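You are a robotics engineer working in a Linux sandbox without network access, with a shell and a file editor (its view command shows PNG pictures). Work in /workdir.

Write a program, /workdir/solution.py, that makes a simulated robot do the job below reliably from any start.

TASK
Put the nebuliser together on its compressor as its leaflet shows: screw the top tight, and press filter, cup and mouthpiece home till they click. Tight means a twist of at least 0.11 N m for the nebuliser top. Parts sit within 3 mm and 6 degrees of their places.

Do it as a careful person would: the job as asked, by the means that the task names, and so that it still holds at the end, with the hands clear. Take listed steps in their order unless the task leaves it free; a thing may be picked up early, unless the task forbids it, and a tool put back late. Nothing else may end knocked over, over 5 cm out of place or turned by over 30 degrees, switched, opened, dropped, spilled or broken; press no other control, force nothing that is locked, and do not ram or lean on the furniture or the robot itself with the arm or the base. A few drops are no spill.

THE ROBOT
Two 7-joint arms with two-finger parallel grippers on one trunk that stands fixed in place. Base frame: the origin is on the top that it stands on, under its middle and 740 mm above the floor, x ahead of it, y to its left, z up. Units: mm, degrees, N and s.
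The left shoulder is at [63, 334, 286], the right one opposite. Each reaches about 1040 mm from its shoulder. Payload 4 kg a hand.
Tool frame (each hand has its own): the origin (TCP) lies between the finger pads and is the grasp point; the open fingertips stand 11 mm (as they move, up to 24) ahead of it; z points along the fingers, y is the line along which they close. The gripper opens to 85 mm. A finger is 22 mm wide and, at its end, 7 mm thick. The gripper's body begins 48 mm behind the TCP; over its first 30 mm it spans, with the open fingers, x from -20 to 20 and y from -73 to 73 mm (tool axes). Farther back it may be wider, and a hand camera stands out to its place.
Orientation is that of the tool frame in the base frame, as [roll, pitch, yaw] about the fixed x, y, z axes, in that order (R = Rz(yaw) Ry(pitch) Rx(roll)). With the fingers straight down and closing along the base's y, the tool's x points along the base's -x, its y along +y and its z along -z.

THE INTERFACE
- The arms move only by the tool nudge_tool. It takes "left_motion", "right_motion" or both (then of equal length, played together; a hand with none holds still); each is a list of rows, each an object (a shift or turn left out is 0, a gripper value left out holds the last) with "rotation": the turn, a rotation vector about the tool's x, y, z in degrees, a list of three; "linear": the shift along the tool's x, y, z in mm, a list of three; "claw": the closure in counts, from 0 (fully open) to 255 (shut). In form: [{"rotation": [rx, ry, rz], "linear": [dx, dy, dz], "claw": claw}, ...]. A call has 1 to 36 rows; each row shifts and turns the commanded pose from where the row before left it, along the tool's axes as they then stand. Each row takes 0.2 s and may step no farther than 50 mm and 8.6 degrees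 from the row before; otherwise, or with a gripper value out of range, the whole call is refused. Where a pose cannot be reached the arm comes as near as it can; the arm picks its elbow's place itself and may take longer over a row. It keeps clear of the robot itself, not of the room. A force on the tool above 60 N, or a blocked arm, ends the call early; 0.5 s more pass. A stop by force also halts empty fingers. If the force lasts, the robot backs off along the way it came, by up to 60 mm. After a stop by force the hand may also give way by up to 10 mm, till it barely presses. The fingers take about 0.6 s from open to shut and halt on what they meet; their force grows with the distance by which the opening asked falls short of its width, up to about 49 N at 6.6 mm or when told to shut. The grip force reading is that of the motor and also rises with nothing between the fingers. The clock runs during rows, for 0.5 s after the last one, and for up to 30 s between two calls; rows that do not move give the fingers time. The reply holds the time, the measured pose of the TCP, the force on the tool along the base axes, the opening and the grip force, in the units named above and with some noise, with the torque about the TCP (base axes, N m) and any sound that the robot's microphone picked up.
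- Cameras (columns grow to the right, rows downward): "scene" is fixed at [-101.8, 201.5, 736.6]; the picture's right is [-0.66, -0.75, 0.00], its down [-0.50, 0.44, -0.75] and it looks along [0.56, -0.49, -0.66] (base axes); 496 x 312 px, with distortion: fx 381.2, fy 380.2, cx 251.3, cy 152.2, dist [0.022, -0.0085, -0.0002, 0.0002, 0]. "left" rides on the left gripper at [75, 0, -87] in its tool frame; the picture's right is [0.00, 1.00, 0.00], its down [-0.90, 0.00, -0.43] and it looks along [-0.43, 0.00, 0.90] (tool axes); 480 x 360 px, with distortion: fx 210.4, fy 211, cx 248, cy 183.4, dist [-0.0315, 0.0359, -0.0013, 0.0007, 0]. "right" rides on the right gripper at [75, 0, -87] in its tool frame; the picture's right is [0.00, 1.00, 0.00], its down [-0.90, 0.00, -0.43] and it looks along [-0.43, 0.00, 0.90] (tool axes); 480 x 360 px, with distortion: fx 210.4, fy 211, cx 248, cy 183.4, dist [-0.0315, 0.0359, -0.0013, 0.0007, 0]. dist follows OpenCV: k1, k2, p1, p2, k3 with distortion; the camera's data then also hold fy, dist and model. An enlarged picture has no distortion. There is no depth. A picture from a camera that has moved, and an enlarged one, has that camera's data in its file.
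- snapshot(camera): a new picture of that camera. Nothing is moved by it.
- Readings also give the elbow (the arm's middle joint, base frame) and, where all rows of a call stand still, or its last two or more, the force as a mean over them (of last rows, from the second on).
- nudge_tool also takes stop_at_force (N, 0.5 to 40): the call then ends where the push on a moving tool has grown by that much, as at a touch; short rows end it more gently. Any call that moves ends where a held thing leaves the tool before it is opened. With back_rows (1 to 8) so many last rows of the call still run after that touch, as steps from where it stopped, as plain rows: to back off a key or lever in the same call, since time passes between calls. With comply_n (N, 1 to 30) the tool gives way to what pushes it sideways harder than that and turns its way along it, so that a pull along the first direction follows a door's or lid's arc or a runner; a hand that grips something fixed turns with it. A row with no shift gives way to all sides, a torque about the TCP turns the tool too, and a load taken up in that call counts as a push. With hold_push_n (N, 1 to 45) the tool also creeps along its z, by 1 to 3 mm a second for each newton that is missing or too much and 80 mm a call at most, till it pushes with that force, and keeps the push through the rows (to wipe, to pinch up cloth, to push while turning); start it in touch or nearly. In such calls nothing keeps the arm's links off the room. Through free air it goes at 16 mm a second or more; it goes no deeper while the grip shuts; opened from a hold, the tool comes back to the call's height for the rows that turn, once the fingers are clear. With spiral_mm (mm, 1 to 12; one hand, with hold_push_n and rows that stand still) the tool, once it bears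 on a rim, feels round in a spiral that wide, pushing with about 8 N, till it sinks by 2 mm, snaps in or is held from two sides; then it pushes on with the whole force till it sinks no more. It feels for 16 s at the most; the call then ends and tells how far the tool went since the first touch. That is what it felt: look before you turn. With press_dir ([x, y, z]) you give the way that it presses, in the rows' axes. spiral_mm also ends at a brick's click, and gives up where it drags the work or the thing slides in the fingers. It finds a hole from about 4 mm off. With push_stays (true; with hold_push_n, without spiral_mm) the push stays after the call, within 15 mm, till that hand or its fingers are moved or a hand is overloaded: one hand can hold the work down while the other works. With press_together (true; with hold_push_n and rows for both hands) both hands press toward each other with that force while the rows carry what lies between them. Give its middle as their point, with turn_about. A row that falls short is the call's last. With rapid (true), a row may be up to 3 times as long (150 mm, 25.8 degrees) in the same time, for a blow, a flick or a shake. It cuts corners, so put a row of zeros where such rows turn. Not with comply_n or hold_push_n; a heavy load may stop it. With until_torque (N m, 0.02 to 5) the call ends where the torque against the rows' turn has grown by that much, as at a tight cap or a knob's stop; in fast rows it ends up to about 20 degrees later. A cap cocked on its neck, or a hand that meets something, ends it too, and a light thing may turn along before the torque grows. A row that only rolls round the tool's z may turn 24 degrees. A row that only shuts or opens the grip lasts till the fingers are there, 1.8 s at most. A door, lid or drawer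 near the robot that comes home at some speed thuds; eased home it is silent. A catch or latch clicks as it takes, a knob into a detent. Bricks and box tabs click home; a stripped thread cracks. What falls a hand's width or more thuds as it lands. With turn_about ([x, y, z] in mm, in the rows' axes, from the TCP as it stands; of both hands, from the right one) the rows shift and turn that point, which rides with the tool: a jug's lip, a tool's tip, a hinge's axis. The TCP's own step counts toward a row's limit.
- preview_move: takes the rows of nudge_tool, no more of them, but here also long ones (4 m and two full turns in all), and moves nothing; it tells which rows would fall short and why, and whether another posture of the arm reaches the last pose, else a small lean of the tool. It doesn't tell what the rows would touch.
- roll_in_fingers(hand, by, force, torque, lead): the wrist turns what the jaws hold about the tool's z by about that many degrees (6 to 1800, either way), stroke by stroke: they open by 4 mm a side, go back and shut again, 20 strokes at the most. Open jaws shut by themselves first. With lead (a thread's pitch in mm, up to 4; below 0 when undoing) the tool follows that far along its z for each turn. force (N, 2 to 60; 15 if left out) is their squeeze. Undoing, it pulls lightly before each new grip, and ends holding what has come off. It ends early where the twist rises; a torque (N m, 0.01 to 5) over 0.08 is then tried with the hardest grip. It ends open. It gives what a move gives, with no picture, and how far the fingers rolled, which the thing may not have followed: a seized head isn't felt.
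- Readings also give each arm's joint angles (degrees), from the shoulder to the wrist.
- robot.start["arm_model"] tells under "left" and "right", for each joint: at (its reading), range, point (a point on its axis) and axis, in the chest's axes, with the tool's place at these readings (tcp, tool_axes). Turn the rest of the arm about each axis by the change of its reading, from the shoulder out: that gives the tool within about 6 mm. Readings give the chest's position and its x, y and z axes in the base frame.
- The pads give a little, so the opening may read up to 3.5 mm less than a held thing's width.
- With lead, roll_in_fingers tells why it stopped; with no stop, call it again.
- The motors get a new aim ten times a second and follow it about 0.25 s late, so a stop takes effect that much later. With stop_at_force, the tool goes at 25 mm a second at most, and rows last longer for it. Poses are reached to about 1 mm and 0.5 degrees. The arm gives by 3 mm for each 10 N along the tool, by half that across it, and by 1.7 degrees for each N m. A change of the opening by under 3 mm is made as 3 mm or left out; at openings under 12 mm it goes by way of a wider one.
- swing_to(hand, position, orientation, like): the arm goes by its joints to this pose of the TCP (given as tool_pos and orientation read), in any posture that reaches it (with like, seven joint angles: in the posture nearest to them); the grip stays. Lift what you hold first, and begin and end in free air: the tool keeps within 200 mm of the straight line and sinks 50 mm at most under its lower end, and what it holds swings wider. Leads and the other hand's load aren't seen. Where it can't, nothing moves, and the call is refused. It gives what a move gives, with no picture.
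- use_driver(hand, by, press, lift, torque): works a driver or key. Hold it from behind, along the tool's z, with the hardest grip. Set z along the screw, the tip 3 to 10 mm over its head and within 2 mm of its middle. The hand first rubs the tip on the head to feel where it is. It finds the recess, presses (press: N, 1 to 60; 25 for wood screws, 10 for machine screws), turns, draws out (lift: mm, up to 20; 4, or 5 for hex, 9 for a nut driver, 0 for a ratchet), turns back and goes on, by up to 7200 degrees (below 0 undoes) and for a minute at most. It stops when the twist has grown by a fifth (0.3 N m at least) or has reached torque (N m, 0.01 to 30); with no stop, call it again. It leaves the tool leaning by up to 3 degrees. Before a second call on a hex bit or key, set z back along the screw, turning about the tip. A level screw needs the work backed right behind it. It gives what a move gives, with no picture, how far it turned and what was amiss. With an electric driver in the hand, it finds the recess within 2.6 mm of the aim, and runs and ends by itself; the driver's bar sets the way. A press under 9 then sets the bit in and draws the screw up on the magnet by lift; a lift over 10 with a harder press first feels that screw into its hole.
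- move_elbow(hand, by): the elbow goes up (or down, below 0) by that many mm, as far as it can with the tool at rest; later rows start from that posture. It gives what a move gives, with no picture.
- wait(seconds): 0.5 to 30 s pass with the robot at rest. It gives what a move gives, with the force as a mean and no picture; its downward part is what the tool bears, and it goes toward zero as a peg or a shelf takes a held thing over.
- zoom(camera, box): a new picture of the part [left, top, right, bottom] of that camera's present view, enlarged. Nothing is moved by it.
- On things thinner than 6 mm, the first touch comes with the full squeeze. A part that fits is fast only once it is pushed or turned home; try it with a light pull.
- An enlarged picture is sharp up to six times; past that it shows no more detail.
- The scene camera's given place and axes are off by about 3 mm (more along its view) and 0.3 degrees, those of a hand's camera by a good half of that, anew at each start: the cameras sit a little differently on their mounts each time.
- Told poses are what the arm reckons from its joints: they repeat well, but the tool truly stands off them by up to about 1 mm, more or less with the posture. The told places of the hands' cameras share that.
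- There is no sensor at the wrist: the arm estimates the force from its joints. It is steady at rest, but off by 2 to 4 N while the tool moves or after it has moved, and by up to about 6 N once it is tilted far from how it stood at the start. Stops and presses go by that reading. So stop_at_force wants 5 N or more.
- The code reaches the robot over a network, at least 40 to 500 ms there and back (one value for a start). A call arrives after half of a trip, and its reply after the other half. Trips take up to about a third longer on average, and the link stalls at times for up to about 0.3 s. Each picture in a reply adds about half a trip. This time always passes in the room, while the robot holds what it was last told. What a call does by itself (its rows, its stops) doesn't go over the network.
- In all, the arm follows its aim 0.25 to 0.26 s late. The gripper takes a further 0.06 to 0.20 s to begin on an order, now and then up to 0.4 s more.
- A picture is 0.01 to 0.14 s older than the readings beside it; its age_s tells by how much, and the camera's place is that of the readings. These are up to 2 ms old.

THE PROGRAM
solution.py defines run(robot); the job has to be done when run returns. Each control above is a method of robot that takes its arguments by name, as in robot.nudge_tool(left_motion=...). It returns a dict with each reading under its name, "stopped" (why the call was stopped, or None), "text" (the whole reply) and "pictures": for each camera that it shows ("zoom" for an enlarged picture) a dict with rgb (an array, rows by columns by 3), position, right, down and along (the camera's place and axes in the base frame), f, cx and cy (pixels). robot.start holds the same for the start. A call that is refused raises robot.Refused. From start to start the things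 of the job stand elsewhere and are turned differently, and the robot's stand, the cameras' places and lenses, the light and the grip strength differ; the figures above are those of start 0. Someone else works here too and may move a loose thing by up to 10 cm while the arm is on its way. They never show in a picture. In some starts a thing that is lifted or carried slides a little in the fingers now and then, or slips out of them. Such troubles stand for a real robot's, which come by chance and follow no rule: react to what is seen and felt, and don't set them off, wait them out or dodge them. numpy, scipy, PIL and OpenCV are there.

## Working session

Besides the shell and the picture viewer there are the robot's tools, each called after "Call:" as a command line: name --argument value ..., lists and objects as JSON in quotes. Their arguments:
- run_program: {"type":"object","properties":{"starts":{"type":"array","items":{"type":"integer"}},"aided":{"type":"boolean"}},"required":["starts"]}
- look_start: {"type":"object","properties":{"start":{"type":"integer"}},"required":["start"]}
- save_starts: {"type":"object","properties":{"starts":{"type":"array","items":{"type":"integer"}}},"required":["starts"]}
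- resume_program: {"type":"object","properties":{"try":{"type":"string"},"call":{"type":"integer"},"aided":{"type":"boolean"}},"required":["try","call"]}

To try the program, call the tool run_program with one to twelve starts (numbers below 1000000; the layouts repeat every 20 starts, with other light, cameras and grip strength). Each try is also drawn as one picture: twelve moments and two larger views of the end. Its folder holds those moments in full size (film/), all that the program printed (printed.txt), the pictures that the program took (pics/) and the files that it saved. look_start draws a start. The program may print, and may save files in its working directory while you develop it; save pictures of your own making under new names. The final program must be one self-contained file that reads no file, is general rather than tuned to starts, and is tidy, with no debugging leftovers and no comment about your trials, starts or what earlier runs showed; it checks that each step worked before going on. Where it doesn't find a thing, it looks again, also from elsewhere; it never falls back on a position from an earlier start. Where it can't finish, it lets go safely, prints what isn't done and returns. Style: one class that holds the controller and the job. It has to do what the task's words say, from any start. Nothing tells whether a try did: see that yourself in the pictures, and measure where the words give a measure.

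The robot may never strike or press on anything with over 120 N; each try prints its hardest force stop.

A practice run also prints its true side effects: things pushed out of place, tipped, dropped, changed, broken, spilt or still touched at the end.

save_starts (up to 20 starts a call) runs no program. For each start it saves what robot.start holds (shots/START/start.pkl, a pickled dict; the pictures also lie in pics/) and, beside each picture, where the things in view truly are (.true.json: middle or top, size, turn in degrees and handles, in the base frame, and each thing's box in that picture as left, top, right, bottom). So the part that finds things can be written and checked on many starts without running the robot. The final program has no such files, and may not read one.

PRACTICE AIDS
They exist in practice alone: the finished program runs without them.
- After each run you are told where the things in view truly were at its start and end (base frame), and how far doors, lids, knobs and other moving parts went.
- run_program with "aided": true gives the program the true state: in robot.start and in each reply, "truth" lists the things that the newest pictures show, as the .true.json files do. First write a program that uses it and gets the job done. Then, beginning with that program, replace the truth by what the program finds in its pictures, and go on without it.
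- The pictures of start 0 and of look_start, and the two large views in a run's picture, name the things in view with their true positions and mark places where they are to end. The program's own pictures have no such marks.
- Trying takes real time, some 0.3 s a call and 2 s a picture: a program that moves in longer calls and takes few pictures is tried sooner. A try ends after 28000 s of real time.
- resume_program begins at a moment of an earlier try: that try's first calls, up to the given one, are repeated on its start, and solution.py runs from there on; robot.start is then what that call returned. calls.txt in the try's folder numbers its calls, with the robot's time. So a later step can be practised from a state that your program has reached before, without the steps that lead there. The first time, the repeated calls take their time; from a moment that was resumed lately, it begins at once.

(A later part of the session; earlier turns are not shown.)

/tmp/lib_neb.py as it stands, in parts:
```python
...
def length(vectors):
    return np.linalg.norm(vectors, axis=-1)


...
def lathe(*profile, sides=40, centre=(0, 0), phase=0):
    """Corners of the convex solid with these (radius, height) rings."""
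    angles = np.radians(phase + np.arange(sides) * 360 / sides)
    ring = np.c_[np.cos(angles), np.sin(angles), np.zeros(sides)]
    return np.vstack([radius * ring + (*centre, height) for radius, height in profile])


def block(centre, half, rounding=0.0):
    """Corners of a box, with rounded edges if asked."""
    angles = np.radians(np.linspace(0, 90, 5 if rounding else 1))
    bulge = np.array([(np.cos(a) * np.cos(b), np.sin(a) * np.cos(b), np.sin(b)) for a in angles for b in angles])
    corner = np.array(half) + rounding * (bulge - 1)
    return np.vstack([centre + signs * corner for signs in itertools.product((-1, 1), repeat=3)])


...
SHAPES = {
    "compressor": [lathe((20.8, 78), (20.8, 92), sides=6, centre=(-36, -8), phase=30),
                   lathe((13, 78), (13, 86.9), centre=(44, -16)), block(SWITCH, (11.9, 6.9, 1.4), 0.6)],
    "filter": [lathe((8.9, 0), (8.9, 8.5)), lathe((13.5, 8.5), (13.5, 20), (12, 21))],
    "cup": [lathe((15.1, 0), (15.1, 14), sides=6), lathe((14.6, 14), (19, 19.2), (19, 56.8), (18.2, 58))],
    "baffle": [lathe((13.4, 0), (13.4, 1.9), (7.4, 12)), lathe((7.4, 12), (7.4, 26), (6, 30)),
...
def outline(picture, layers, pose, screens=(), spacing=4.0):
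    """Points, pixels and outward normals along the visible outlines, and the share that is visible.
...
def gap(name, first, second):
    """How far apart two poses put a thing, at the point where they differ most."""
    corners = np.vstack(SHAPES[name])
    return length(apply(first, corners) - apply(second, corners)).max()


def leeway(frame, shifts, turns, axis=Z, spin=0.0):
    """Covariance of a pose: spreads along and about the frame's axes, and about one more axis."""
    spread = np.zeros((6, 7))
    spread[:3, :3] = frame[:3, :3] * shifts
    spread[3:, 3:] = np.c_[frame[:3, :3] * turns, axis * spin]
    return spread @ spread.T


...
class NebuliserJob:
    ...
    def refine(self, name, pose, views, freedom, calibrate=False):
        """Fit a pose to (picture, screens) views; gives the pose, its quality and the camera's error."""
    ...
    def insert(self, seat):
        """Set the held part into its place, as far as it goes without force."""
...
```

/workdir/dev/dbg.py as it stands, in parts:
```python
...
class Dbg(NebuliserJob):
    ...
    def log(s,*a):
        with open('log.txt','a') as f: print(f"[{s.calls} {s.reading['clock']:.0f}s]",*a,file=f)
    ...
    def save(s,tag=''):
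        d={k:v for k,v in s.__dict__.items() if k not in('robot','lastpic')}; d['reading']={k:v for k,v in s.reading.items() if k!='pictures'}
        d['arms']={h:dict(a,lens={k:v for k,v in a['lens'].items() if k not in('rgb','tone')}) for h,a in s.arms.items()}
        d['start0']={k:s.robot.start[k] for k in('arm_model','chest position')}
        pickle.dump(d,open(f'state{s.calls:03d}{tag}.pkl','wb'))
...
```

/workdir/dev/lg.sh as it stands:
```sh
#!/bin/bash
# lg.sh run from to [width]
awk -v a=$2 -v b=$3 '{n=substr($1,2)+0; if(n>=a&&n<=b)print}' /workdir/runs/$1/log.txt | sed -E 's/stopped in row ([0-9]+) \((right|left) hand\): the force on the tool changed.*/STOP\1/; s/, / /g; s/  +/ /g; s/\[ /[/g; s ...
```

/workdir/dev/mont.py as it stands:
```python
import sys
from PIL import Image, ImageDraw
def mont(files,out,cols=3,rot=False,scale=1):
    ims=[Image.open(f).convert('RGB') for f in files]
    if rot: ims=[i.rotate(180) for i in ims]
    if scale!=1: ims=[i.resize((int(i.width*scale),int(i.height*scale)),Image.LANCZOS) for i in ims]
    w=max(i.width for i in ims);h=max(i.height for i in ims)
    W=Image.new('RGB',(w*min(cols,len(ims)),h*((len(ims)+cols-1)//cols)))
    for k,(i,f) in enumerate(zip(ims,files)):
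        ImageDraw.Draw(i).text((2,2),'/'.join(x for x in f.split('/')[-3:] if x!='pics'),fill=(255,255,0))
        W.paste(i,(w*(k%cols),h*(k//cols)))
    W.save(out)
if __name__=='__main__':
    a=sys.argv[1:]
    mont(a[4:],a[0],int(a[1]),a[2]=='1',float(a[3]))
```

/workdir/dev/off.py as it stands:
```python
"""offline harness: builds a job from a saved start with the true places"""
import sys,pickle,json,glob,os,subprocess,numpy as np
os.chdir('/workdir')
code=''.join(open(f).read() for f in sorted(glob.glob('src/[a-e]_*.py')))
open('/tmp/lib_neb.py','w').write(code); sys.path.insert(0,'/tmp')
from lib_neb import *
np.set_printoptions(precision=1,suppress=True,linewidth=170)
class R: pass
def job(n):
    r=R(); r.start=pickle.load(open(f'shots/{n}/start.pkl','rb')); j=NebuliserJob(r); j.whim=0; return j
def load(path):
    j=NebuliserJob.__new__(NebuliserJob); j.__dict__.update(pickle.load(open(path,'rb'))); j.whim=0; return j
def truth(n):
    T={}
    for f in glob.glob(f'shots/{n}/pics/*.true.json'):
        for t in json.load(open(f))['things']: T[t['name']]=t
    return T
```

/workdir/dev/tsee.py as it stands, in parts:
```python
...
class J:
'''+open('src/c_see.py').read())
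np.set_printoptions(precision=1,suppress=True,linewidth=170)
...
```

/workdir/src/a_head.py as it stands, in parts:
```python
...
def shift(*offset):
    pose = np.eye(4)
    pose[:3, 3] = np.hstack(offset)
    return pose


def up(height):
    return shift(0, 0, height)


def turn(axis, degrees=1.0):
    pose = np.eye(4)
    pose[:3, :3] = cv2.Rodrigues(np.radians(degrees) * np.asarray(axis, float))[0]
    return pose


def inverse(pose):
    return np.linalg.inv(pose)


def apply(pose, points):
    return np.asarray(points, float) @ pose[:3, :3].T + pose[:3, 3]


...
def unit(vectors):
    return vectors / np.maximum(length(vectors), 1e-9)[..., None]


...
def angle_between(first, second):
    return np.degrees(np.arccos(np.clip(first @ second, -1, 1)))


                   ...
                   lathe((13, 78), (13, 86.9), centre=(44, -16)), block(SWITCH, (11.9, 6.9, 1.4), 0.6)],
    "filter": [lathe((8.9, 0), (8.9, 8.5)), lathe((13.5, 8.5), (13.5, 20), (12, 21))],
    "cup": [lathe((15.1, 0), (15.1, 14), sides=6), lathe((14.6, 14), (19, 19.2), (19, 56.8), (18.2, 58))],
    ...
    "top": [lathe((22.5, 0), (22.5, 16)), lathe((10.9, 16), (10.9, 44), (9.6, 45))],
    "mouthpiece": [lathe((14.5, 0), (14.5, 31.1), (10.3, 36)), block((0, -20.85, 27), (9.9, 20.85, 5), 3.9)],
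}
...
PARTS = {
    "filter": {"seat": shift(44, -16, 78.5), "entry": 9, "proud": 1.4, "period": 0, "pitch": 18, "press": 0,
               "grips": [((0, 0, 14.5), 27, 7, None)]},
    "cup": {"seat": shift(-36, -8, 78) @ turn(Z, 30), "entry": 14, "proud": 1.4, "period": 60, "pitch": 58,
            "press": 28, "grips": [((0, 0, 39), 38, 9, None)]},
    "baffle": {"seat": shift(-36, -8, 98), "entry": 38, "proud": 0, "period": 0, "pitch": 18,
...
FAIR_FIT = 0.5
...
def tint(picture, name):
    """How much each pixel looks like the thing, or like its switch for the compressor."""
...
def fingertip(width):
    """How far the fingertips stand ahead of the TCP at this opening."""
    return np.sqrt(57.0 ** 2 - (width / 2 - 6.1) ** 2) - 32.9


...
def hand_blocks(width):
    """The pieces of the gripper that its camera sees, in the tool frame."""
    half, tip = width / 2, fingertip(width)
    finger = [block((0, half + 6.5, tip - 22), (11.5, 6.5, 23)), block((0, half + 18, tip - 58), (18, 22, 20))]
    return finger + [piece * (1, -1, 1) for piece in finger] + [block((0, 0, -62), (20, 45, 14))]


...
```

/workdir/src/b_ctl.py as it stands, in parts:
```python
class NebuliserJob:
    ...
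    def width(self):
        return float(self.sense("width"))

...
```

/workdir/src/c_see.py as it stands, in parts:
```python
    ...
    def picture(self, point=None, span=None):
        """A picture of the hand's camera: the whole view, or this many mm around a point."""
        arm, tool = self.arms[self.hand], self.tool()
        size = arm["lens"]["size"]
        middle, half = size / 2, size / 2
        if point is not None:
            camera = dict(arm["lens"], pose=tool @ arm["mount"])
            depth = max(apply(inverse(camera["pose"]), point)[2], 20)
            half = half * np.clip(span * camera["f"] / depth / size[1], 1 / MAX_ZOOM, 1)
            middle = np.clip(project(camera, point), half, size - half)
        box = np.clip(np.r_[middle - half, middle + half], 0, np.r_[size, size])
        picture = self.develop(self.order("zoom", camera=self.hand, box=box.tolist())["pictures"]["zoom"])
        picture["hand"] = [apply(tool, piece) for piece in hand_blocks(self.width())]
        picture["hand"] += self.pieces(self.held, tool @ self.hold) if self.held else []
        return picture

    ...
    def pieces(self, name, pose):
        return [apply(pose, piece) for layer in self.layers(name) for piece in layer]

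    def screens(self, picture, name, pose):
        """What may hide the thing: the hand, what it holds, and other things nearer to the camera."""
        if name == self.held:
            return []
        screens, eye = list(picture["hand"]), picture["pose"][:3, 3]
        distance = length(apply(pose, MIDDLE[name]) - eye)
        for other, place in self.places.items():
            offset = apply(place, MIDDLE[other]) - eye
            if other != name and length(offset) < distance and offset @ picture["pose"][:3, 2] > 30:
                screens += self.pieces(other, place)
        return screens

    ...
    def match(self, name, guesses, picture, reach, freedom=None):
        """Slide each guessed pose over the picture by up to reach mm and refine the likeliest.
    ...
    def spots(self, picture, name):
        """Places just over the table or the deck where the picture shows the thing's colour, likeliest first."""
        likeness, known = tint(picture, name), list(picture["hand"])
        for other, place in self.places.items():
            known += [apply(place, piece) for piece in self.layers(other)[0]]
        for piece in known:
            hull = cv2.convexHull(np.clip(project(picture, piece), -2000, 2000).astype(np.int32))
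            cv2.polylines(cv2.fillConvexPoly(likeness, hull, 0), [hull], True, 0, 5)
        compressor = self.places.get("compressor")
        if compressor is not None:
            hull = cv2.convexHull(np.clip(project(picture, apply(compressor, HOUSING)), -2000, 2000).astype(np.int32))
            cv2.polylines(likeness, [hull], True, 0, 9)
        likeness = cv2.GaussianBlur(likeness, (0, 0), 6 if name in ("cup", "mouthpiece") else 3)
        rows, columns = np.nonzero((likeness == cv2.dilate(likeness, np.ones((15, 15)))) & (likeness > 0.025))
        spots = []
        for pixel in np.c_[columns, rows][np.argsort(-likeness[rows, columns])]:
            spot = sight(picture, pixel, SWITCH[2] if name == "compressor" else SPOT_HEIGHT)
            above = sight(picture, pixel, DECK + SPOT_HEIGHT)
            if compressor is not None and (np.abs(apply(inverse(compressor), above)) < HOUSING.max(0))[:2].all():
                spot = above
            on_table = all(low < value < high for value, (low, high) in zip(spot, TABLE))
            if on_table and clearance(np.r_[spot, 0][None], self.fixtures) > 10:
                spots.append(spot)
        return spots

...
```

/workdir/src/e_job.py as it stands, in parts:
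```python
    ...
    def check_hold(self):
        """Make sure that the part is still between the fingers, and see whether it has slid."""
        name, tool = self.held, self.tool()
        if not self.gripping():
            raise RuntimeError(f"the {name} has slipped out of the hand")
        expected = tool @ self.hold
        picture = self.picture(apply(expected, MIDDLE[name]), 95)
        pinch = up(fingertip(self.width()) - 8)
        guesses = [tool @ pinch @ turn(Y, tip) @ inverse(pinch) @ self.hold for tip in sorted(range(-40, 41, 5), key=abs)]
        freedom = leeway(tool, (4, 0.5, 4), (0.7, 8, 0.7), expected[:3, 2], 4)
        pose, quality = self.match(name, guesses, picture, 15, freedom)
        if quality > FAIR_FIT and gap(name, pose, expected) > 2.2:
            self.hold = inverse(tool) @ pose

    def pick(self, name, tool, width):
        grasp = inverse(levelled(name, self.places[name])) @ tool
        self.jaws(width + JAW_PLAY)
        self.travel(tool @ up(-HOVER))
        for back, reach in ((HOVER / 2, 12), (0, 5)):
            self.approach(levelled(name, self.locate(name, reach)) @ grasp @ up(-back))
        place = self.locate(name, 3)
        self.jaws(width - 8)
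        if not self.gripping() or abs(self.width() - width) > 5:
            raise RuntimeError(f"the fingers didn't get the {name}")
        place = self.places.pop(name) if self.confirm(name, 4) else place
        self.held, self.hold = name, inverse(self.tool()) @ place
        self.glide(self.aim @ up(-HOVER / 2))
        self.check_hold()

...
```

```bash
cd /workdir && dev/lg.sh 023_start1 380 440 190 | grep -vE "confirm comp|>> "; ls runs/023_start1/m3[89]*mout* runs/023_start1/m4*mout*; python3 dev/mont.py view/a.png 3 0 1 $(ls runs/023_start1/m38[2-9]*mout* runs/023_start1/m390*mout* runs/023_start1/m40*mout*)
```

```text
[380] nudge [399.6 -199.7 320.1] [-180.0 0.1 -0.1] F [0.3 1.7 -1.1] Tz -0.12 w 41.3 0.1 
[381] swing [179.4 -72.4 104.1] [179.9 0.0 89.1] F [1.2 0.5 -0.6] Tz 0.04 w 41.3 0.1 
[382] FIT confirm mouthpiece q0.80 [179.8 -72.4 0.1] gap 0.8 [0.6 -0.4 0.1] [0. 0. 0.1] err [-0.3 0. 0.1] tilt 0/0
[383] nudge stop [179.7 -72.4 69.4] [-180.0 0.0 89.5] F [0.4 0.8 -0.1] Tz 0.11 w 41.3 0.1 
[384] FIT confirm mouthpiece q0.77 [180. -72.4 0. ] gap 0.4 [0.1 -0. 0. ] [0. 0. -0.7] err [-0.3 0. 0. ] tilt 0/0
[385] nudge stop [179.8 -72.2 34.7] [-180.0 0.0 89.0] F [0.1 0.5 0.7] Tz 0.16 w 41.3 0.0 
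[386] FIT confirm mouthpiece q0.79 [179.8 -72.1 0. ] gap 0.4 [-0.1 0.2 0. ] [0. -0. 0.5] err [-0.3 0.3 0. ] tilt 0/0
[387] nudge [179.9 -72.2 34.8] [180.0 0.0 88.7] F [0.1 0.6 0.8] Tz 0.14 w 28.8 42.8 
[388] FIT confirm mouthpiece q0.70 [180.1 -72.5 -0. ] gap 0.5 [0.2 -0.4 -0. ] [0. -0. -0.2] err [-0.2 -0.1 -0. ] tilt 0/0
[389] nudge [179.9 -72.7 69.4] [180.0 0.0 88.7] F [0.3 0.7 -0.7] Tz -0.17 w 28.8 43.1 
[390] FIT check_hold mouthpiece q0.69 [179.8 -72.7 34.4] gap 0.8 [-0.1 0.4 -0.1] [-0.4 -0. 0.8] err [-0.2 -0.2 -0.5] tilt 0/0 olderr [-0.2 -0.6 -0.4] 0
[391] swing [180.3 -72.5 120.5] [180.0 0.0 88.7] F [0.4 0.3 -0.5] Tz -0.11 w 28.8 42.8 
[392] swing [328.3 -220.7 240.2] [179.9 0.1 118.8] F [-0.6 0.6 -0.9] Tz -0.03 w 28.8 43.2 
[394] FIT check_hold mouthpiece q0.68 [328.3 -220.8 204.9] gap 0.8 [-0.3 0.2 -0.4] [-0.1 -0.1 0.6] err [-0. 0.5 -0. ] tilt 0/0 olderr [0.3 0.2 0.4] 0
[395] nudge stop [328.1 -220.5 208.5] [180.0 0.1 118.8] F [0.1 0.2 0.4] Tz 0.15 w 28.8 42.0 
[397] FIT check_hold mouthpiece q0.72 [328.4 -220.5 173.7] gap 0.9 [-0. 0.4 0. ] [-0.3 -0.1 1. ] err [0.1 -0.2 -0.2] tilt 0/0 olderr [0. -0.6 -0.3] 0
[398] nudge stop [328.7 -220.8 196.9] [-179.9 0.2 118.8] F [0.7 -0.2 -1.6] Tz 0.2 w 28.8 43.1 ['STOP9
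[400] nudge [328.8 -220.7 198.1] [-179.9 0.2 118.8] F [0.5 0.5 0.3] Tz 0.12 w 41.6 0.1 
[401] nudge [328.3 -220.8 268.7] [-180.0 0.2 118.8] F [1.2 0.8 -1.1] Tz -0.12 w 41.6 0.2 
[402] swing [328.8 -220.4 283.6] [-179.9 -0.1 22.1] F [0.8 0.1 -0.5] Tz -0.01 w 41.6 0.1 
[404] FIT inspect mouthpiece q0.55 [327.5 -221.3 156.8] gap 2.4 [-0.7 -0.2 1.4] [-0. 0. 3.] err [-1.2 0.3 -5.2] tilt 0/0
[405] nudge [328.8 -220.4 283.5] [-179.9 -0.1 22.1] F [0.7 0.2 -0.5] Tz -0.01 w 0.0 33.0 
[406] nudge stop [328.8 -221.0 221.6] [-179.9 -0.1 22.1] F [0.5 0.1 6.8] Tz 0.18 w 0.0 34.0 
[408] nudge [328.9 -221.1 217.2] [-179.9 -0.1 22.1] F [-1.4 -0.8 11.3] Tz 0.22 w 0.0 33.6 
[409] nudge [328.6 -221.0 216.6] [-180.0 -0.2 22.1] F [-1.5 -1.7 16.2] Tz 0.23 w 0.0 33.3 
[410] nudge [328.7 -221.0 215.7] [-180.0 -0.3 22.1] F [-2.0 -2.1 21.4] Tz 0.24 w 0.0 33.8 
[411] nudge [328.8 -221.4 215.1] [-179.9 -0.3 22.1] F [-2.9 -1.3 25.7] Tz 0.24 w 0.0 34.0 
[412] nudge [328.5 -221.3 210.9] [-179.9 -0.5 22.1] F [-0.3 -0.6 24.2] Tz 0.2 w 0.0 33.7 ['heard: snap']
[413] nudge [328.5 -220.5 218.7] [-179.9 -0.1 22.1] F [1.0 1.1 0.0] Tz -0.09 w 0.0 32.6 
[414] nudge [328.6 -221.1 284.0] [-179.9 -0.2 22.1] F [0.3 -0.3 -1.7] Tz 0.03 w 0.0 32.5 
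[414] !! the mouthpiece didn't click home
[415] swing [399.5 -200.4 319.9] [-179.8 0.1 0.0] F [0.2 0.7 -0.6] Tz 0.06 w 0.0 33.0 
[418] swing [327.7 -220.3 283.9] [-179.9 -0.1 22.4] F [1.0 0.4 -1.2] Tz 0.07 w 0.0 33.0 
[420] FIT inspect mouthpiece q0.67 [330. -220.5 155.4] gap 4.1 [1.9 0.7 -0. ] [0. 0.1 3.4] err [1.4 1.1 3.4] tilt 0/0
[421] nudge [328.1 -220.3 283.8] [-179.9 0.0 22.4] F [1.4 0.5 -1.2] Tz 0.08 w 0.0 32.6 
[422] nudge stop [328.4 -220.6 219.4] [-179.9 0.0 22.4] F [0.2 0.5 -0.6] Tz 0.13 w 0.0 32.9 
[424] nudge [328.6 -220.6 213.7] [-179.9 0.0 22.4] F [0.3 0.8 0.4] Tz 0.2 w 0.0 32.9 
[425] nudge [328.6 -220.6 218.9] [-179.9 0.0 22.4] F [-0.2 0.6 -1.2] Tz 0.01 w 0.0 33.0 
[426] nudge [328.7 -221.1 283.8] [-179.9 -0.1 22.4] F [0.8 0.7 -1.0] Tz 0.06 w 0.0 33.2 
[427] FIT inspect mouthpiece q0.73 [329.4 -220.6 153.9] gap 3.7 [1.2 0.7 -0.1] [0. 0. 3.8] err [0.9 1. 1.9] tilt 0/0
[428] swing [400.3 -200.0 319.7] [-179.8 0.0 -0.1] F [-0.5 1.1 -0.5] Tz -0.01 w 0.0 33.6 
runs/023_start1/m382_mout_co80.jpg
runs/023_start1/m384_mout_co77.jpg
runs/023_start1/m386_mout_co79.jpg
runs/023_start1/m388_mout_co70.jpg
runs/023_start1/m390_mout_ch69.jpg
runs/023_start1/m394_mout_ch68.jpg
runs/023_start1/m397_mout_ch72.jpg
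runs/023_start1/m404_mout_in55.jpg
runs/023_start1/m420_mout_in67.jpg
runs/023_start1/m427_mout_in73.jpg
```

View /workdir/view/a.png

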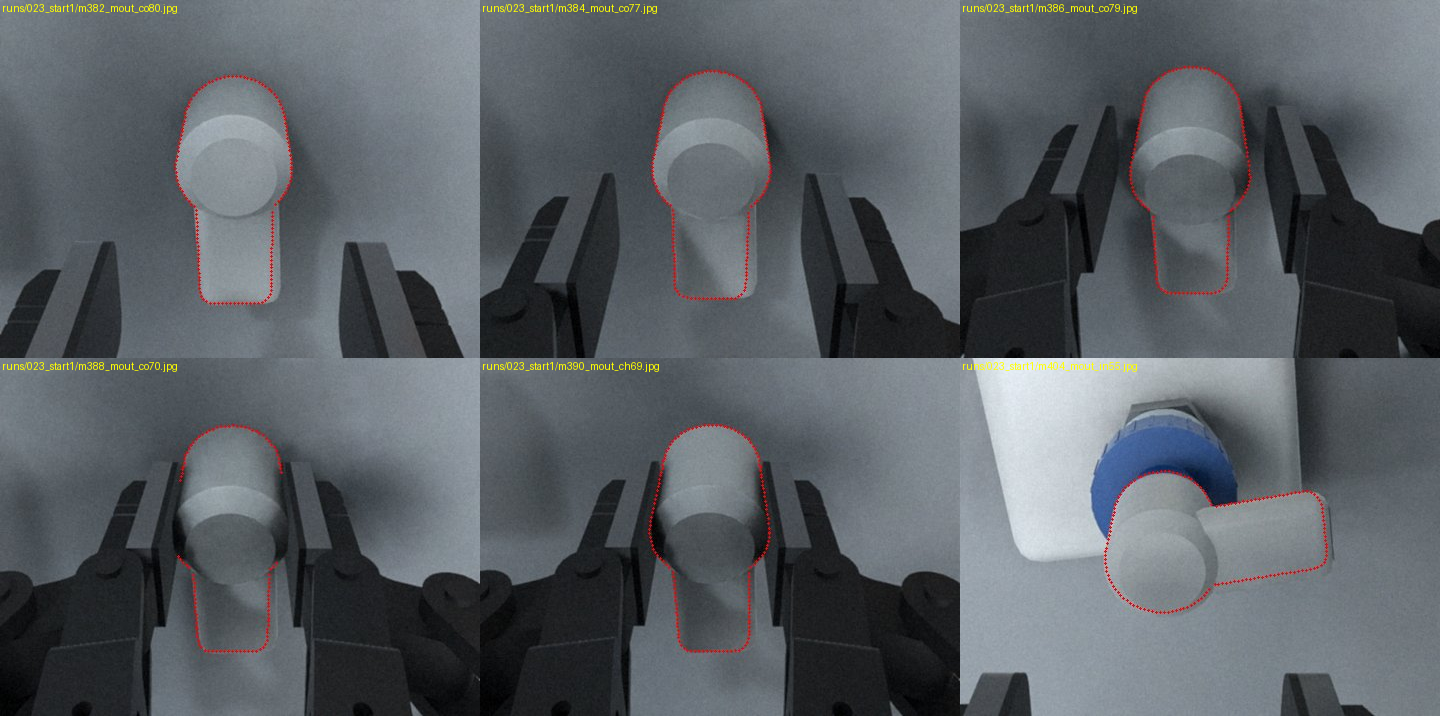

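```bash
cd /workdir && ls runs/023_start1/pics | tail -5; cat runs/023_start1/pics/$(ls runs/023_start1/pics | grep -v true | grep json | tail -1); cat > dev/vm.py <<'E'
import sys; sys.path.insert(0,'/workdir/dev')
from off import *
from PIL import Image
ims=[]
for f in sorted(glob.glob('runs/023_start*/hold*.pkl')):
    d=pickle.load(open(f,'rb'))
    if d['name']=='mouthpiece':
        print(f[9:],end=' '); g=d['pic']['rgb'][:,60:420].astype(np.float32); g=cv2.GaussianBlur(g,(0,0),.7); lo,hi=np.percentile(g,[15,98]); ims.append(np.clip((g-lo)/(hi-lo)*255,0,255).astype(np.uint8))
ims=[ims[i] for i in (0,1,3,5,7,8,10,12)]
Image.fromarray(np.vstack([np.hstack(ims[:4]),np.hstack(ims[4:8])])).save('view/a.png')
E
python3 dev/vm.py
```

```text
467_zoom.png
470_zoom.json
470_zoom.png
474_zoom.json
474_zoom.png
{"position": [396.8, -192.3, 370.3], "right": [0.3789, -0.9254, -0.0033], "down": [-0.8353, -0.3436, 0.4292], "along": [-0.3984, -0.1599, -0.9032], "f": 787.8, "cx": 207.3, "cy": 248.1, "age_s": 0.04}start1/hold343.pkl start1/hold345.pkl start1/hold365.pkl start1/hold369.pkl start1/hold390.pkl start1/hold394.pkl start1/hold397.pkl start2/hold395.pkl start2/hold398.pkl start2/hold419.pkl start2/hold424.pkl start2/hold427.pkl start3/hold230.pkl start3/hold234.pkl 
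```

View /workdir/view/a.png

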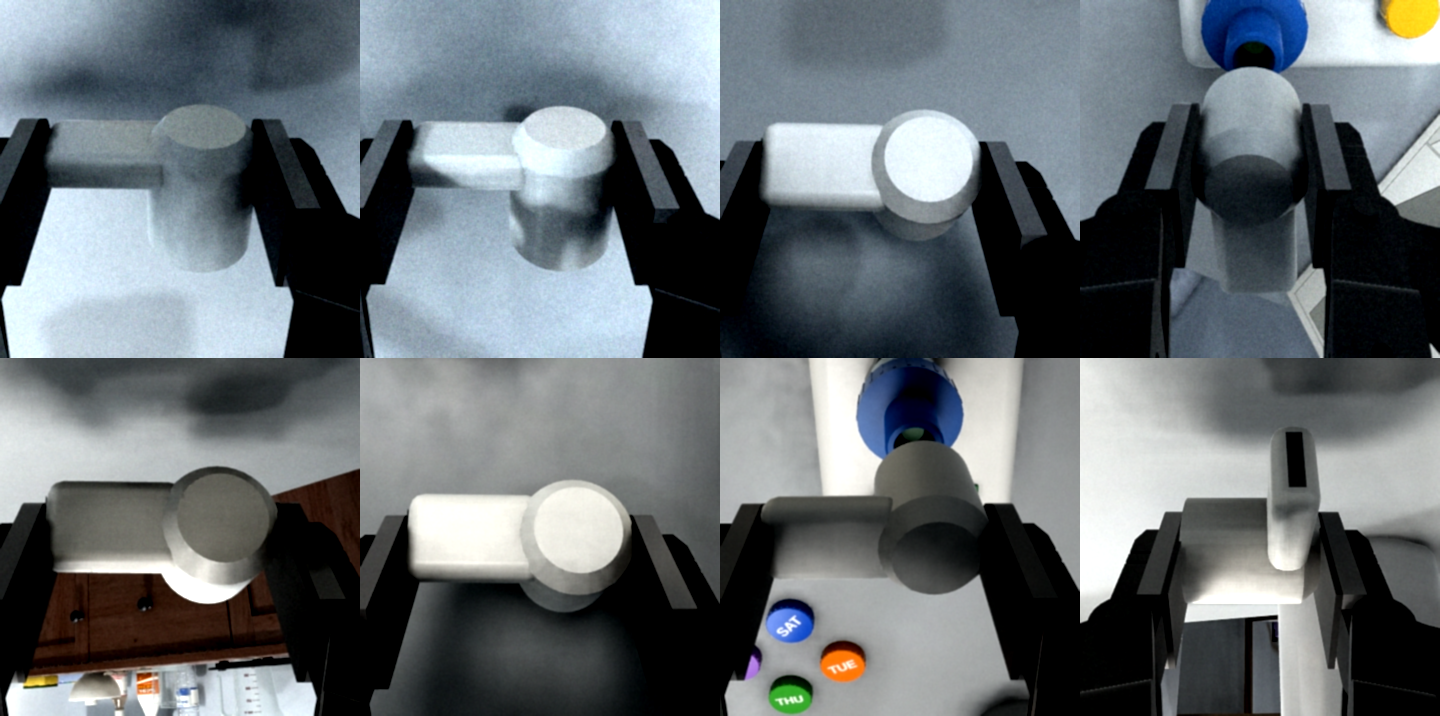

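```bash
cd /workdir && cat > dev/fm.py <<'E'
import sys; sys.path.insert(0,'/workdir/dev')
from off import *
import lib_neb
j=job(0)
def dev(p):
    p=dict(p); p['tone']=cv2.GaussianBlur(np.log(p['rgb']+np.float32(25)),(0,0),1.1); p['grain']=max(float(np.median(length(p['tone'][:,2:]-p['tone'][:,:-2])))/2,0.002); return p
D=[]
for f in sorted(glob.glob('runs/023_start*/hold*.pkl')):
    d=pickle.load(open(f,'rb'))
    if d['name']=='mouthpiece' and '398' not in f: d['pic']=dev(d['pic']); d['pose']=d['tool']@d['hold']; D.append(d)
def score(v,show=False):
    w,h,z,L,r,R,zc,rt=v
    SHAPES['mouthpiece']=[lathe((R,0),(R,zc),(rt,36)),block((0,-L/2,z),(w,L/2,h),r)]
    q=[]
    for d in D:
        p,qq,_=j.refine('mouthpiece',d['pose'],[(d['pic'],[])],leeway(d['tool'],(1,1,1),(1,2,2))); q.append(qq)
    if show: print(np.round(q,2).tolist())
    return np.mean(q)
v=np.array([9.9,5,27,41.7,3.9,14.5,31.1,10.3]); print(score(v,1))
v=np.array([11,5,27,42,3,14.5,31,10.5]); b=score(v,1); print(b)
for step in (.5,.25):
  for it in range(2):
    for i in range(8):
        for s in (step,-step):
            u=v.copy(); u[i]+=s; c=score(u)
            if c>b: b,v=c,u; break
  print(v.tolist(),b)
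score(v,1)
E
python3 dev/fm.py
```

```text
[0.65, 0.74, 0.68, 0.61, 0.69, 0.68, 0.71, 0.61, 0.77, 0.43, 0.72, 0.8, 0.7]
0.6759371518096225
[0.72, 0.71, 0.82, 0.8, 0.75, 0.77, 0.81, 0.74, 0.8, 0.59, 0.81, 0.81, 0.73]
0.7582797413310012
[10.5, 5.0, 26.5, 42.0, 3.0, 14.5, 31.0, 10.5] 0.7774280155269372
[10.5, 4.75, 26.75, 42.0, 3.0, 14.5, 30.75, 10.5] 0.7842089863120623
[0.72, 0.79, 0.84, 0.74, 0.79, 0.75, 0.81, 0.78, 0.9, 0.63, 0.88, 0.83, 0.74]
```

```bash
cd /workdir && sed -i 's/"mouthpiece": \[lathe((14.5, 0), (14.5, 31.1), (10.3, 36)), block((0, -20.85, 27), (9.9, 20.85, 5), 3.9)\]/"mouthpiece": [lathe((14.5, 0), (14.5, 31), (10.5, 36)), block((0, -21, 27), (10.7, 21, 5), 3)]/' src/a_head.py && cat > dev/th2.py <<'E'
import sys; sys.path.insert(0,'/workdir/dev')
from off import *
j=job(0)
def dev(p,o):
    p=dict(p); p['tone']=cv2.GaussianBlur(np.log(p['rgb']+np.float32(o)),(0,0),1.1); p['grain']=max(float(np.median(length(p['tone'][:,2:]-p['tone'][:,:-2])))/2,0.002*125/(100+o)); return p
D=[pickle.load(open(f,'rb')) for f in sorted(glob.glob('runs/023_start*/hold*.pkl'))]
D=[d for d in D if d['t']]
for o,mask in ((25,0),(25,1),(300,0),(300,1)):
  print('offset',o,'mask',mask)
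  for name in PARTS:
    E=[]
    for d in D:
        if d['name']!=name: continue
        c=np.vstack(SHAPES[name]); c=(c.max(0)+c.min(0))/2; pic=dev(d['pic'],o); P=d['tool']@d['hold']
        w=d['width']; pads=[apply(d['tool'],block((0,s*(w/2+3),fingertip(w)-19),(11.5,3.8,20))) for s in(1,-1)] if mask else []
        p,q,_=j.refine(name,P,[(pic,pads)],leeway(d['tool'],(4,.5,4),(.7,8,.7),P[:3,2],4))
        view=unit(apply(P,c)-pic['pose'][:3,3]); side=np.cross(view,d['tool'][:3,1])
        e=apply(p,c)-d['t']['centre']; e0=apply(P,c)-d['t']['centre']
        E.append([e@view,e@side,e0@view,e0@side,angle_between(p[:3,2],Z)-d['t']['tilt'],q*10])
    E=np.array(E); print(f'  {name:10s}',len(E),'median',np.median(E,0),'mad',1.5*np.median(np.abs(E-np.median(E,0)),0))
E
python3 dev/th2.py
```

```text
offset 25 mask 0
  filter     12 median [ 1.5  0.5  1.4  0.2 -0.7  8.6] mad [0.4 0.3 1.7 0.5 3.6 0.5]
  cup        46 median [ 0.6  0.1 -0.3  0.1  1.   8.3] mad [0.7 0.5 1.1 0.6 0.7 0.5]
  baffle     11 median [0.4 0.2 0.1 0.4 0.3 8.9] mad [0.5 0.3 0.3 0.4 0.4 0.3]
  top        13 median [0.5 0.1 0.6 0.1 0.7 8.5] mad [0.6 0.5 1.  0.6 0.2 0.2]
  mouthpiece 14 median [1.2 0.2 0.3 0.3 0.9 7.7] mad [1.  0.6 0.8 0.6 1.  0.8]
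offset 25 mask 1
  filter     12 median [ 0.7  0.4  1.4  0.2 -0.7  9.4] mad [0.6 0.3 1.7 0.5 3.2 0.3]
  cup        46 median [ 0.1  0.1 -0.3  0.1  0.4  8.8] mad [0.6 0.4 1.1 0.6 0.6 0.4]
  baffle     11 median [-0.1  0.1  0.1  0.4  0.4  9.1] mad [1.  0.3 0.3 0.4 0.3 0.2]
  top        13 median [0.4 0.1 0.6 0.1 0.6 9.4] mad [0.5 0.5 1.  0.6 0.2 0.4]
  mouthpiece 14 median [1.  0.2 0.3 0.3 0.6 8.5] mad [1.2 0.6 0.8 0.6 1.3 0.5]
offset 300 mask 0
  filter     12 median [ 1.1  0.5  1.4  0.2 -1.2  8.5] mad [0.5 0.3 1.7 0.5 3.5 0.6]
  cup        46 median [ 0.8  0.1 -0.3  0.1  1.   8.4] mad [0.7 0.5 1.1 0.6 0.8 0.5]
  baffle     11 median [0.  0.2 0.1 0.4 0.3 8.8] mad [0.8 0.3 0.3 0.4 0.4 0.3]
  top        13 median [0.2 0.2 0.6 0.1 0.5 8.5] mad [0.4 0.4 1.  0.6 0.2 0.1]
  mouthpiece 14 median [1.2 0.1 0.3 0.3 0.9 7.6] mad [1.  0.5 0.8 0.6 0.7 0.7]
offset 300 mask 1
  filter     12 median [ 0.6  0.4  1.4  0.2 -0.5  9.3] mad [0.8 0.3 1.7 0.5 3.  0.5]
  cup        46 median [ 0.1  0.1 -0.3  0.1  0.3  8.9] mad [0.6 0.4 1.1 0.6 0.6 0.3]
  baffle     11 median [-0.5  0.2  0.1  0.4  0.3  9.2] mad [0.9 0.3 0.3 0.4 0.1 0.4]
  top        13 median [0.2 0.2 0.6 0.1 0.5 9.6] mad [0.5 0.4 1.  0.6 0.2 0.3]
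  mouthpiece 14 median [1.  0.1 0.3 0.3 1.1 8.5] mad [0.8 0.5 0.8 0.6 1.3 0.6]
```

```bash
cd /workdir && python3 - <<'E'
import re
def sub(f,a,b):
    s=open(f).read(); assert s.count(a)==1,(f,a,s.count(a)); open(f,'w').write(s.replace(a,b))
A,B,C,D,E_=('src/'+n for n in('a_head.py','b_ctl.py','c_see.py','d_plan.py','e_job.py'))
sub(A,'block((0, half + 6.5, tip - 22), (11.5, 6.5, 23))','block((0, half + 6, tip - 19), (11.5, 6.8, 20))')
sub(C,'''        picture["hand"] += self.pieces(self.held, tool @ self.hold) if self.held else []''','''        picture["load"] = self.pieces(self.held, tool @ self.hold) if self.held else []''')
sub(C,'''            return []
        screens, eye = list(picture["hand"]), picture["pose"][:3, 3]''','''            return picture["hand"]
        screens, eye = picture["hand"] + picture["load"], picture["pose"][:3, 3]''')
sub(C,'''tint(picture, name), list(picture["hand"])''','''tint(picture, name), picture["hand"] + picture["load"]''')
s=open(E_).read()
a=s.index('        pinch = up(fingertip'); b=s.index('    def pick(')
s=s[:a]+'''        pinch = tool @ up(fingertip(self.width()) - 8)
        guesses = [pinch @ turn(Y, tip) @ inverse(pinch) @ expected for tip in sorted(range(-40, 41, 5), key=abs)]
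        freedom = leeway(tool, (3, 0.5, 3), (0.7, 4, 0.7), expected[:3, 2], 12)
        fits = [self.refine(name, expected, [(picture, picture["hand"])], freedom * share) for share in (0.001, 1)]
        fits.append(self.match(name, guesses, picture, 15, freedom))
        merits = [fit[1] + trust for fit, trust in zip(fits, (0.1, 0.05, 0))]
        if max(merits) > FAIR_FIT:
            self.hold = inverse(tool) @ fits[np.argmax(merits)][0]

'''+s[b:]
open(E_,'w').write(s)
E
cat > dev/sub.py <<'E'
A,B,C,D,E_=('/workdir/src/'+n for n in('a_head.py','b_ctl.py','c_see.py','d_plan.py','e_job.py'))
def sub(f,a,b):
    s=open(f).read(); assert s.count(a)==1,(f,a,s.count(a)); open(f,'w').write(s.replace(a,b))
def between(f,a,b,new):
    s=open(f).read(); i=s.index(a); k=s.index(b,i) if b else len(s); open(f,'w').write(s[:i]+new+s[k:])
E
cat > dev/th3.py <<'E'
import sys; sys.path.insert(0,'/workdir/dev')
from off import *
j=job(0); rng=np.random.default_rng(1)
def dev(p,o=25):
    p=dict(p); p['tone']=cv2.GaussianBlur(np.log(p['rgb']+np.float32(o)),(0,0),1.1); p['grain']=max(float(np.median(length(p['tone'][:,2:]-p['tone'][:,:-2])))/2,0.002); return p
D=[dict(pickle.load(open(f,'rb')),f=f[9:]) for f in sorted(glob.glob('runs/023_start*/hold*.pkl'))]
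D=[d for d in D if d['t'] and not('start8' in d['f'] and d['f']>'start8/hold140')]
for name in PARTS:
  for slip in (0,1):
    E=[]
    for d in D:
        if d['name']!=name: continue
        c=np.vstack(SHAPES[name]); c=(c.max(0)+c.min(0))/2; pic=dev(d['pic']); P=d['tool']@d['hold']
        pic['hand']=[apply(d['tool'],p) for p in hand_blocks(d['width'])]; pic['load']=[]
        j.held=name; j.hold=(shift(rng.normal()*3,0,rng.normal()*3)@turn(Y,rng.normal()*4) if slip else np.eye(4))@d['hold']; j.tool=lambda:d['tool']; j.gripping=lambda:True; j.width=lambda:d['width']; j.picture=lambda *a:pic
        j.check_hold(); p=d['tool']@j.hold
        view=unit(apply(P,c)-pic['pose'][:3,3]); side=np.cross(view,d['tool'][:3,1])
        e=apply(p,c)-d['t']['centre']; e0=apply(P,c)-d['t']['centre']
        E.append([e@view,e@side,angle_between(p[:3,2],Z)-d['t']['tilt']])
        if length(e)>2.5 or abs(E[-1][2])>4: print('     ',d['f'],np.array(E[-1]),'old',np.array([e0@view,e0@side,angle_between(P[:3,2],Z)-d['t']['tilt']]))
    E=np.array(E); print(f'  {name:10s} slip{slip}',len(E),'median',np.median(E,0),'mad',1.5*np.median(np.abs(E-np.median(E,0)),0))
E
python3 dev/th3.py
```

```text
      start1/hold036.pkl [2.  0.6 4.2] old [-0.1 -0.1  0. ]
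      start2/hold038.pkl [2.3 1.1 3.2] old [1.4 1.2 0. ]
      start2/hold042.pkl [ 3.3  1.4 -3.9] old [ 3.3  1.5 -3.9]
  filter     slip0 12 median [ 1.3  0.4 -1.5] mad [1.  0.3 3.4]
      start2/hold042.pkl [ 3.5  1.4 -3.7] old [ 3.3  1.5 -3.9]
      start8/hold040.pkl [1.9 0.4 4.4] old [ 0.1 -0.   0.1]
      start8/hold044.pkl [-2.4  1.4 29.1] old [-0.1 -0.5  0.4]
  filter     slip1 12 median [ 1.5  0.4 -1. ] mad [1.  0.5 4.1]
      start2/hold240.pkl [ 3.5  0.5 -1.8] old [ 3.5  0.4 -1.8]
      start2/hold243.pkl [2.3 0.8 0.7] old [2.6 1.3 0.2]
  cup        slip0 32 median [ 0.4  0.2 -0. ] mad [1.  0.4 0.7]
      start1/hold102.pkl [ 1.8 -2.7 -6.3] old [-0.1 -0.1  0.1]
      start1/hold128.pkl [2.5 0.2 0.2] old [-1.4  0.   0.2]
      start1/hold159.pkl [ 2.8 -0.7 -0.1] old [ 2.2 -0.6 -2. ]
      start2/hold240.pkl [ 2.8  0.8 -0.2] old [ 3.5  0.4 -1.8]
      start2/hold243.pkl [2.4 0.8 0.7] old [2.6 1.3 0.2]
      start8/hold107.pkl [ 3.5 -0.1  3.7] old [-0.6 -0.1 -0.3]
  cup        slip1 32 median [0.6 0.2 0.2] mad [1.1 0.4 0.8]
  baffle     slip0 11 median [-0.   0.3  0.3] mad [0.2 0.3 0.3]
      start2/hold286.pkl [-3.8  3.5  6.8] old [0.7 0.6 0.1]
  baffle     slip1 11 median [-0.1  0.1  0.5] mad [1.2 0.7 0.4]
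  top        slip0 13 median [0.4 0.1 0.4] mad [1.1 0.3 0.3]
  top        slip1 13 median [0.4 0.2 0.6] mad [0.5 0.4 0.3]
      start3/hold234.pkl [ 3.   0.3 -0.6] old [0.3 0.5 0.1]
  mouthpiece slip0 14 median [0.6 0.2 0.9] mad [1.4 0.5 1.4]
      start3/hold234.pkl [ 3.9  0.2 -0.8] old [0.3 0.5 0.1]
  mouthpiece slip1 14 median [0.6 0.2 0.8] mad [1.3 0.6 1.4]
```

```bash
cd /workdir && python3 dev/mont.py view/a.png 4 0 0.8 runs/023_start1/m036* runs/023_start2/m042* runs/023_start8/m044* runs/023_start2/m286*; sed -i 's/leeway(tool, (3, 0.5, 3), (0.7, 4, 0.7), expected\[:3, 2\], 12)/leeway(tool, (1.2, 0.3, 1.2), (0.3, 1, 0.3), expected[:3, 2], 6)/; s/for share in (0.001, 1)/for share in (0.005, 1)/' src/e_job.py; python3 dev/th3.py
```

```text
      start2/hold042.pkl [ 3.3  1.4 -3.9] old [ 3.3  1.5 -3.9]
      start2/hold045.pkl [ 2.3  1.2 -3.9] old [ 3.5  1.3 -3.9]
      start8/hold040.pkl [1.6 0.3 4.5] old [ 0.1 -0.   0.1]
  filter     slip0 12 median [ 1.   0.4 -1.7] mad [0.6 0.1 3.2]
      start2/hold042.pkl [ 4.1  1.3 -2.5] old [ 3.3  1.5 -3.9]
      start2/hold045.pkl [ 2.3  1.1 -3.2] old [ 3.5  1.3 -3.9]
      start3/hold039.pkl [3.8 0.5 1.7] old [ 1.4  0.2 -3.8]
      start8/hold044.pkl [-1.7  2.5 36.9] old [-0.1 -0.5  0.4]
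  filter     slip1 12 median [1.9 0.6 1.2] mad [0.9 0.6 3. ]
      start2/hold240.pkl [ 3.5  0.5 -1.8] old [ 3.5  0.4 -1.8]
      start2/hold243.pkl [2.2 0.8 0.5] old [2.6 1.3 0.2]
  cup        slip0 32 median [0.5 0.2 0. ] mad [1.1 0.4 0.7]
      start1/hold102.pkl [ 2.  -2.9 -7. ] old [-0.1 -0.1  0.1]
      start1/hold142.pkl [-2.3  1.2  0.1] old [-1.3 -0.3 -0.8]
      start1/hold145.pkl [2.6 0.2 0.3] old [ 2.   0.3 -0.7]
      start2/hold084.pkl [ 3.5  1.2 -0.5] old [0.6 0.9 0.1]
      start2/hold106.pkl [2.5 0.3 2.8] old [-0.   0.3  0. ]
      start2/hold152.pkl [-2.   0.4  2.3] old [-1.8  0.5  1.8]
      start2/hold240.pkl [2.5 0.9 0.1] old [ 3.5  0.4 -1.8]
      start2/hold243.pkl [3.8 0.4 3.3] old [2.6 1.3 0.2]
      start8/hold105.pkl [-2.6 -0.4 -1.5] old [-0.6 -0.5 -0. ]
      start8/hold107.pkl [ 4.1 -0.1  4.3] old [-0.6 -0.1 -0.3]
  cup        slip1 32 median [0.8 0.1 0.2] mad [2.  0.4 1.7]
  baffle     slip0 11 median [0.1 0.2 0.2] mad [0.3 0.3 0.1]
      start2/hold286.pkl [-2.8 -0.1  7.7] old [0.7 0.6 0.1]
  baffle     slip1 11 median [ 0.2 -0.   0.6] mad [1.1 0.5 0.4]
  top        slip0 13 median [0.4 0.1 0.3] mad [1.  0.3 0.2]
      start2/hold336.pkl [-7.8  0.8 10.3] old [0.9 1.2 0.1]
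  top        slip1 13 median [0.5 0.2 0.7] mad [0.7 0.4 0.5]
  mouthpiece slip0 14 median [0.7 0.2 0.3] mad [1.1 0.5 0.7]
      start1/hold345.pkl [-4.6  0.6 -8.9] old [-2.2 -0.1 -4.9]
      start3/hold234.pkl [ 4.7  0.4 -0.1] old [0.3 0.5 0.1]
  mouthpiece slip1 14 median [0.7 0.4 0.7] mad [1.5 0.4 1.4]
```

View /workdir/view/a.png

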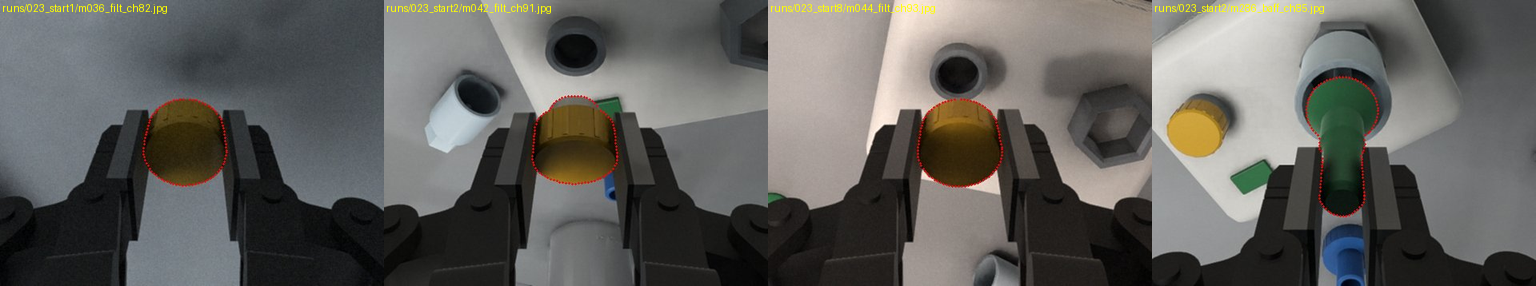

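```bash
cd /workdir && python3 - <<'E'
import sys; sys.path.insert(0,'dev')
from sub import *
between(E_,'        freedom = leeway(tool, (1.2','    def pick(','''        freedom = leeway(tool, (2, 0.3, 2), (0.3, 1.5, 0.3), expected[:3, 2], 8)
        fits = [self.refine(name, expected, [(picture, picture["hand"])], freedom / 400)[:2],
                self.match(name, [expected], picture, 8, freedom), self.match(name, guesses, picture, 15, freedom)]
        pose, quality = max(fits, key=lambda fit: fit[1] - 0.08 * np.log1p(gap(name, fit[0], expected)))
        if quality > FAIR_FIT:
            self.hold = inverse(tool) @ pose

''')
sub(A,'lathe((13.5, 8.5), (13.5, 20), (12, 21))','lathe((13.3, 8.5), (13.3, 20), (12, 21))')
E
python3 dev/th3.py
```

```text
      start1/hold036.pkl [0.5 0.6 4.2] old [-0.1 -0.1  0. ]
      start2/hold042.pkl [ 3.1  1.3 -3.4] old [ 3.3  1.5 -3.9]
      start3/hold035.pkl [0.6 0.2 5.1] old [0.1 0.2 0. ]
      start8/hold040.pkl [0.3 0.3 4.2] old [ 0.1 -0.   0.1]
  filter     slip0 12 median [ 0.3  0.4 -1.7] mad [1.4 0.3 2.6]
      start2/hold038.pkl [2.3 1.  6.9] old [1.4 1.2 0. ]
      start2/hold042.pkl [ 3.4  1.3 -2. ] old [ 3.3  1.5 -3.9]
      start3/hold035.pkl [0.6 0.2 5.1] old [0.1 0.2 0. ]
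      start3/hold039.pkl [5.5 1.3 0.3] old [ 1.4  0.2 -3.8]
  filter     slip1 12 median [0.3 0.5 0.6] mad [1.3 0.6 2.4]
      start2/hold240.pkl [ 3.5  0.5 -1.8] old [ 3.5  0.4 -1.8]
      start2/hold243.pkl [2.3 0.8 0.6] old [2.6 1.3 0.2]
  cup        slip0 32 median [0.5 0.2 0. ] mad [1.2 0.4 0.8]
      start1/hold145.pkl [2.6 0.2 0.2] old [ 2.   0.3 -0.7]
      start1/hold159.pkl [ 3.  -0.7  0.1] old [ 2.2 -0.6 -2. ]
      start2/hold082.pkl [ 3.6  0.6 -0.4] old [ 0.9  0.2 -0. ]
      start2/hold240.pkl [ 2.7  0.8 -0.1] old [ 3.5  0.4 -1.8]
      start2/hold243.pkl [3.1 0.6 2. ] old [2.6 1.3 0.2]
      start8/hold107.pkl [ 3.8 -0.1  4. ] old [-0.6 -0.1 -0.3]
  cup        slip1 32 median [0.5 0.2 0.2] mad [1.4 0.5 0.9]
  baffle     slip0 11 median [0.  0.1 0.2] mad [0.5 0.3 0.2]
      start2/hold286.pkl [-3.5  3.5  6.8] old [0.7 0.6 0.1]
  baffle     slip1 11 median [0.  0.1 0.4] mad [0.9 0.5 0.3]
  top        slip0 13 median [0.3 0.1 0.5] mad [0.5 0.3 0.3]
  top        slip1 13 median [0.5 0.2 0.8] mad [0.4 0.4 0.5]
      start3/hold234.pkl [ 2.9  0.3 -0.1] old [0.3 0.5 0.1]
  mouthpiece slip0 14 median [0.6 0.2 0.6] mad [1.3 0.6 1. ]
      start3/hold234.pkl [ 4.3  0.2 -0.1] old [0.3 0.5 0.1]
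  mouthpiece slip1 14 median [0.5 0.2 0.5] mad [1.5 0.6 0.9]
```

```bash
cd /workdir && cat > dev/ff.py <<'E'
import sys; sys.path.insert(0,'/workdir/dev')
from off import *
from PIL import Image
j=job(0)
def dev(p):
    p=dict(p); p['tone']=cv2.GaussianBlur(np.log(p['rgb']+np.float32(25)),(0,0),1.1); p['grain']=max(float(np.median(length(p['tone'][:,2:]-p['tone'][:,:-2])))/2,0.002); return p
D=[]
for f in sorted(glob.glob('runs/023_start*/hold*.pkl')):
    d=pickle.load(open(f,'rb')); d['pose']=d['tool']@d['hold']
    if d['name']=='filter' and abs(angle_between(d['pose'][:3,2],Z)-d['t']['tilt'])<1: d['pic']=dev(d['pic']); d['s']=[apply(d['tool'],p) for p in hand_blocks(d['width'])]; D.append(d); print(f)
def score(v,show=False):
    R,z0,z1,rt,rp=v
    SHAPES['filter']=[lathe((rp,0),(rp,z0)),lathe((R,z0),(R,z1),(rt,21))]
    q=[];ims=[]
    for d in D:
        p,qq,_=j.refine('filter',d['pose'],[(d['pic'],d['s'])],leeway(np.eye(4),(1,1,.01),(.01,.01,.01))); q.append(qq)
        if show:
            im=cv2.resize(np.clip(d['pic']['rgb']*1.5,0,255).astype(np.uint8),None,fx=3,fy=3,interpolation=cv2.INTER_CUBIC)
            for a in outline(d['pic'],[SHAPES['filter']],p,d['s'])[1]: cv2.circle(im,(int(round(a[0]*3+1)),int(round(a[1]*3+1))),1,(255,0,0),-1)
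            ims.append(im[330:750,540:900])
    if show: print(np.round(q,2).tolist()); Image.fromarray(np.hstack(ims[:4])).save('view/a.png')
    return np.mean(q)
v=np.array([13.3,8.5,20,12,8.9]); b=score(v,1); print(b)
for step in (.5,.2):
  for it in range(3):
    for i in range(5):
        for s in (step,-step):
            u=v.copy(); u[i]+=s; c=score(u)
            if c>b+.001: b,v=c,u; break
  print(v.tolist(),b)
score(v,1)
E
python3 dev/ff.py
```

```text
runs/023_start1/hold036.pkl
runs/023_start2/hold038.pkl
runs/023_start3/hold035.pkl
runs/023_start8/hold040.pkl
runs/023_start8/hold044.pkl
[0.86, 0.87, 0.85, 0.88, 0.87]
0.8689464165515635
[13.3, 8.0, 20.0, 12.5, 8.4] 0.9627787469690867
[13.3, 8.0, 20.0, 12.3, 8.4] 0.9671252457662594
[0.98, 0.97, 0.98, 0.96, 0.96]
```

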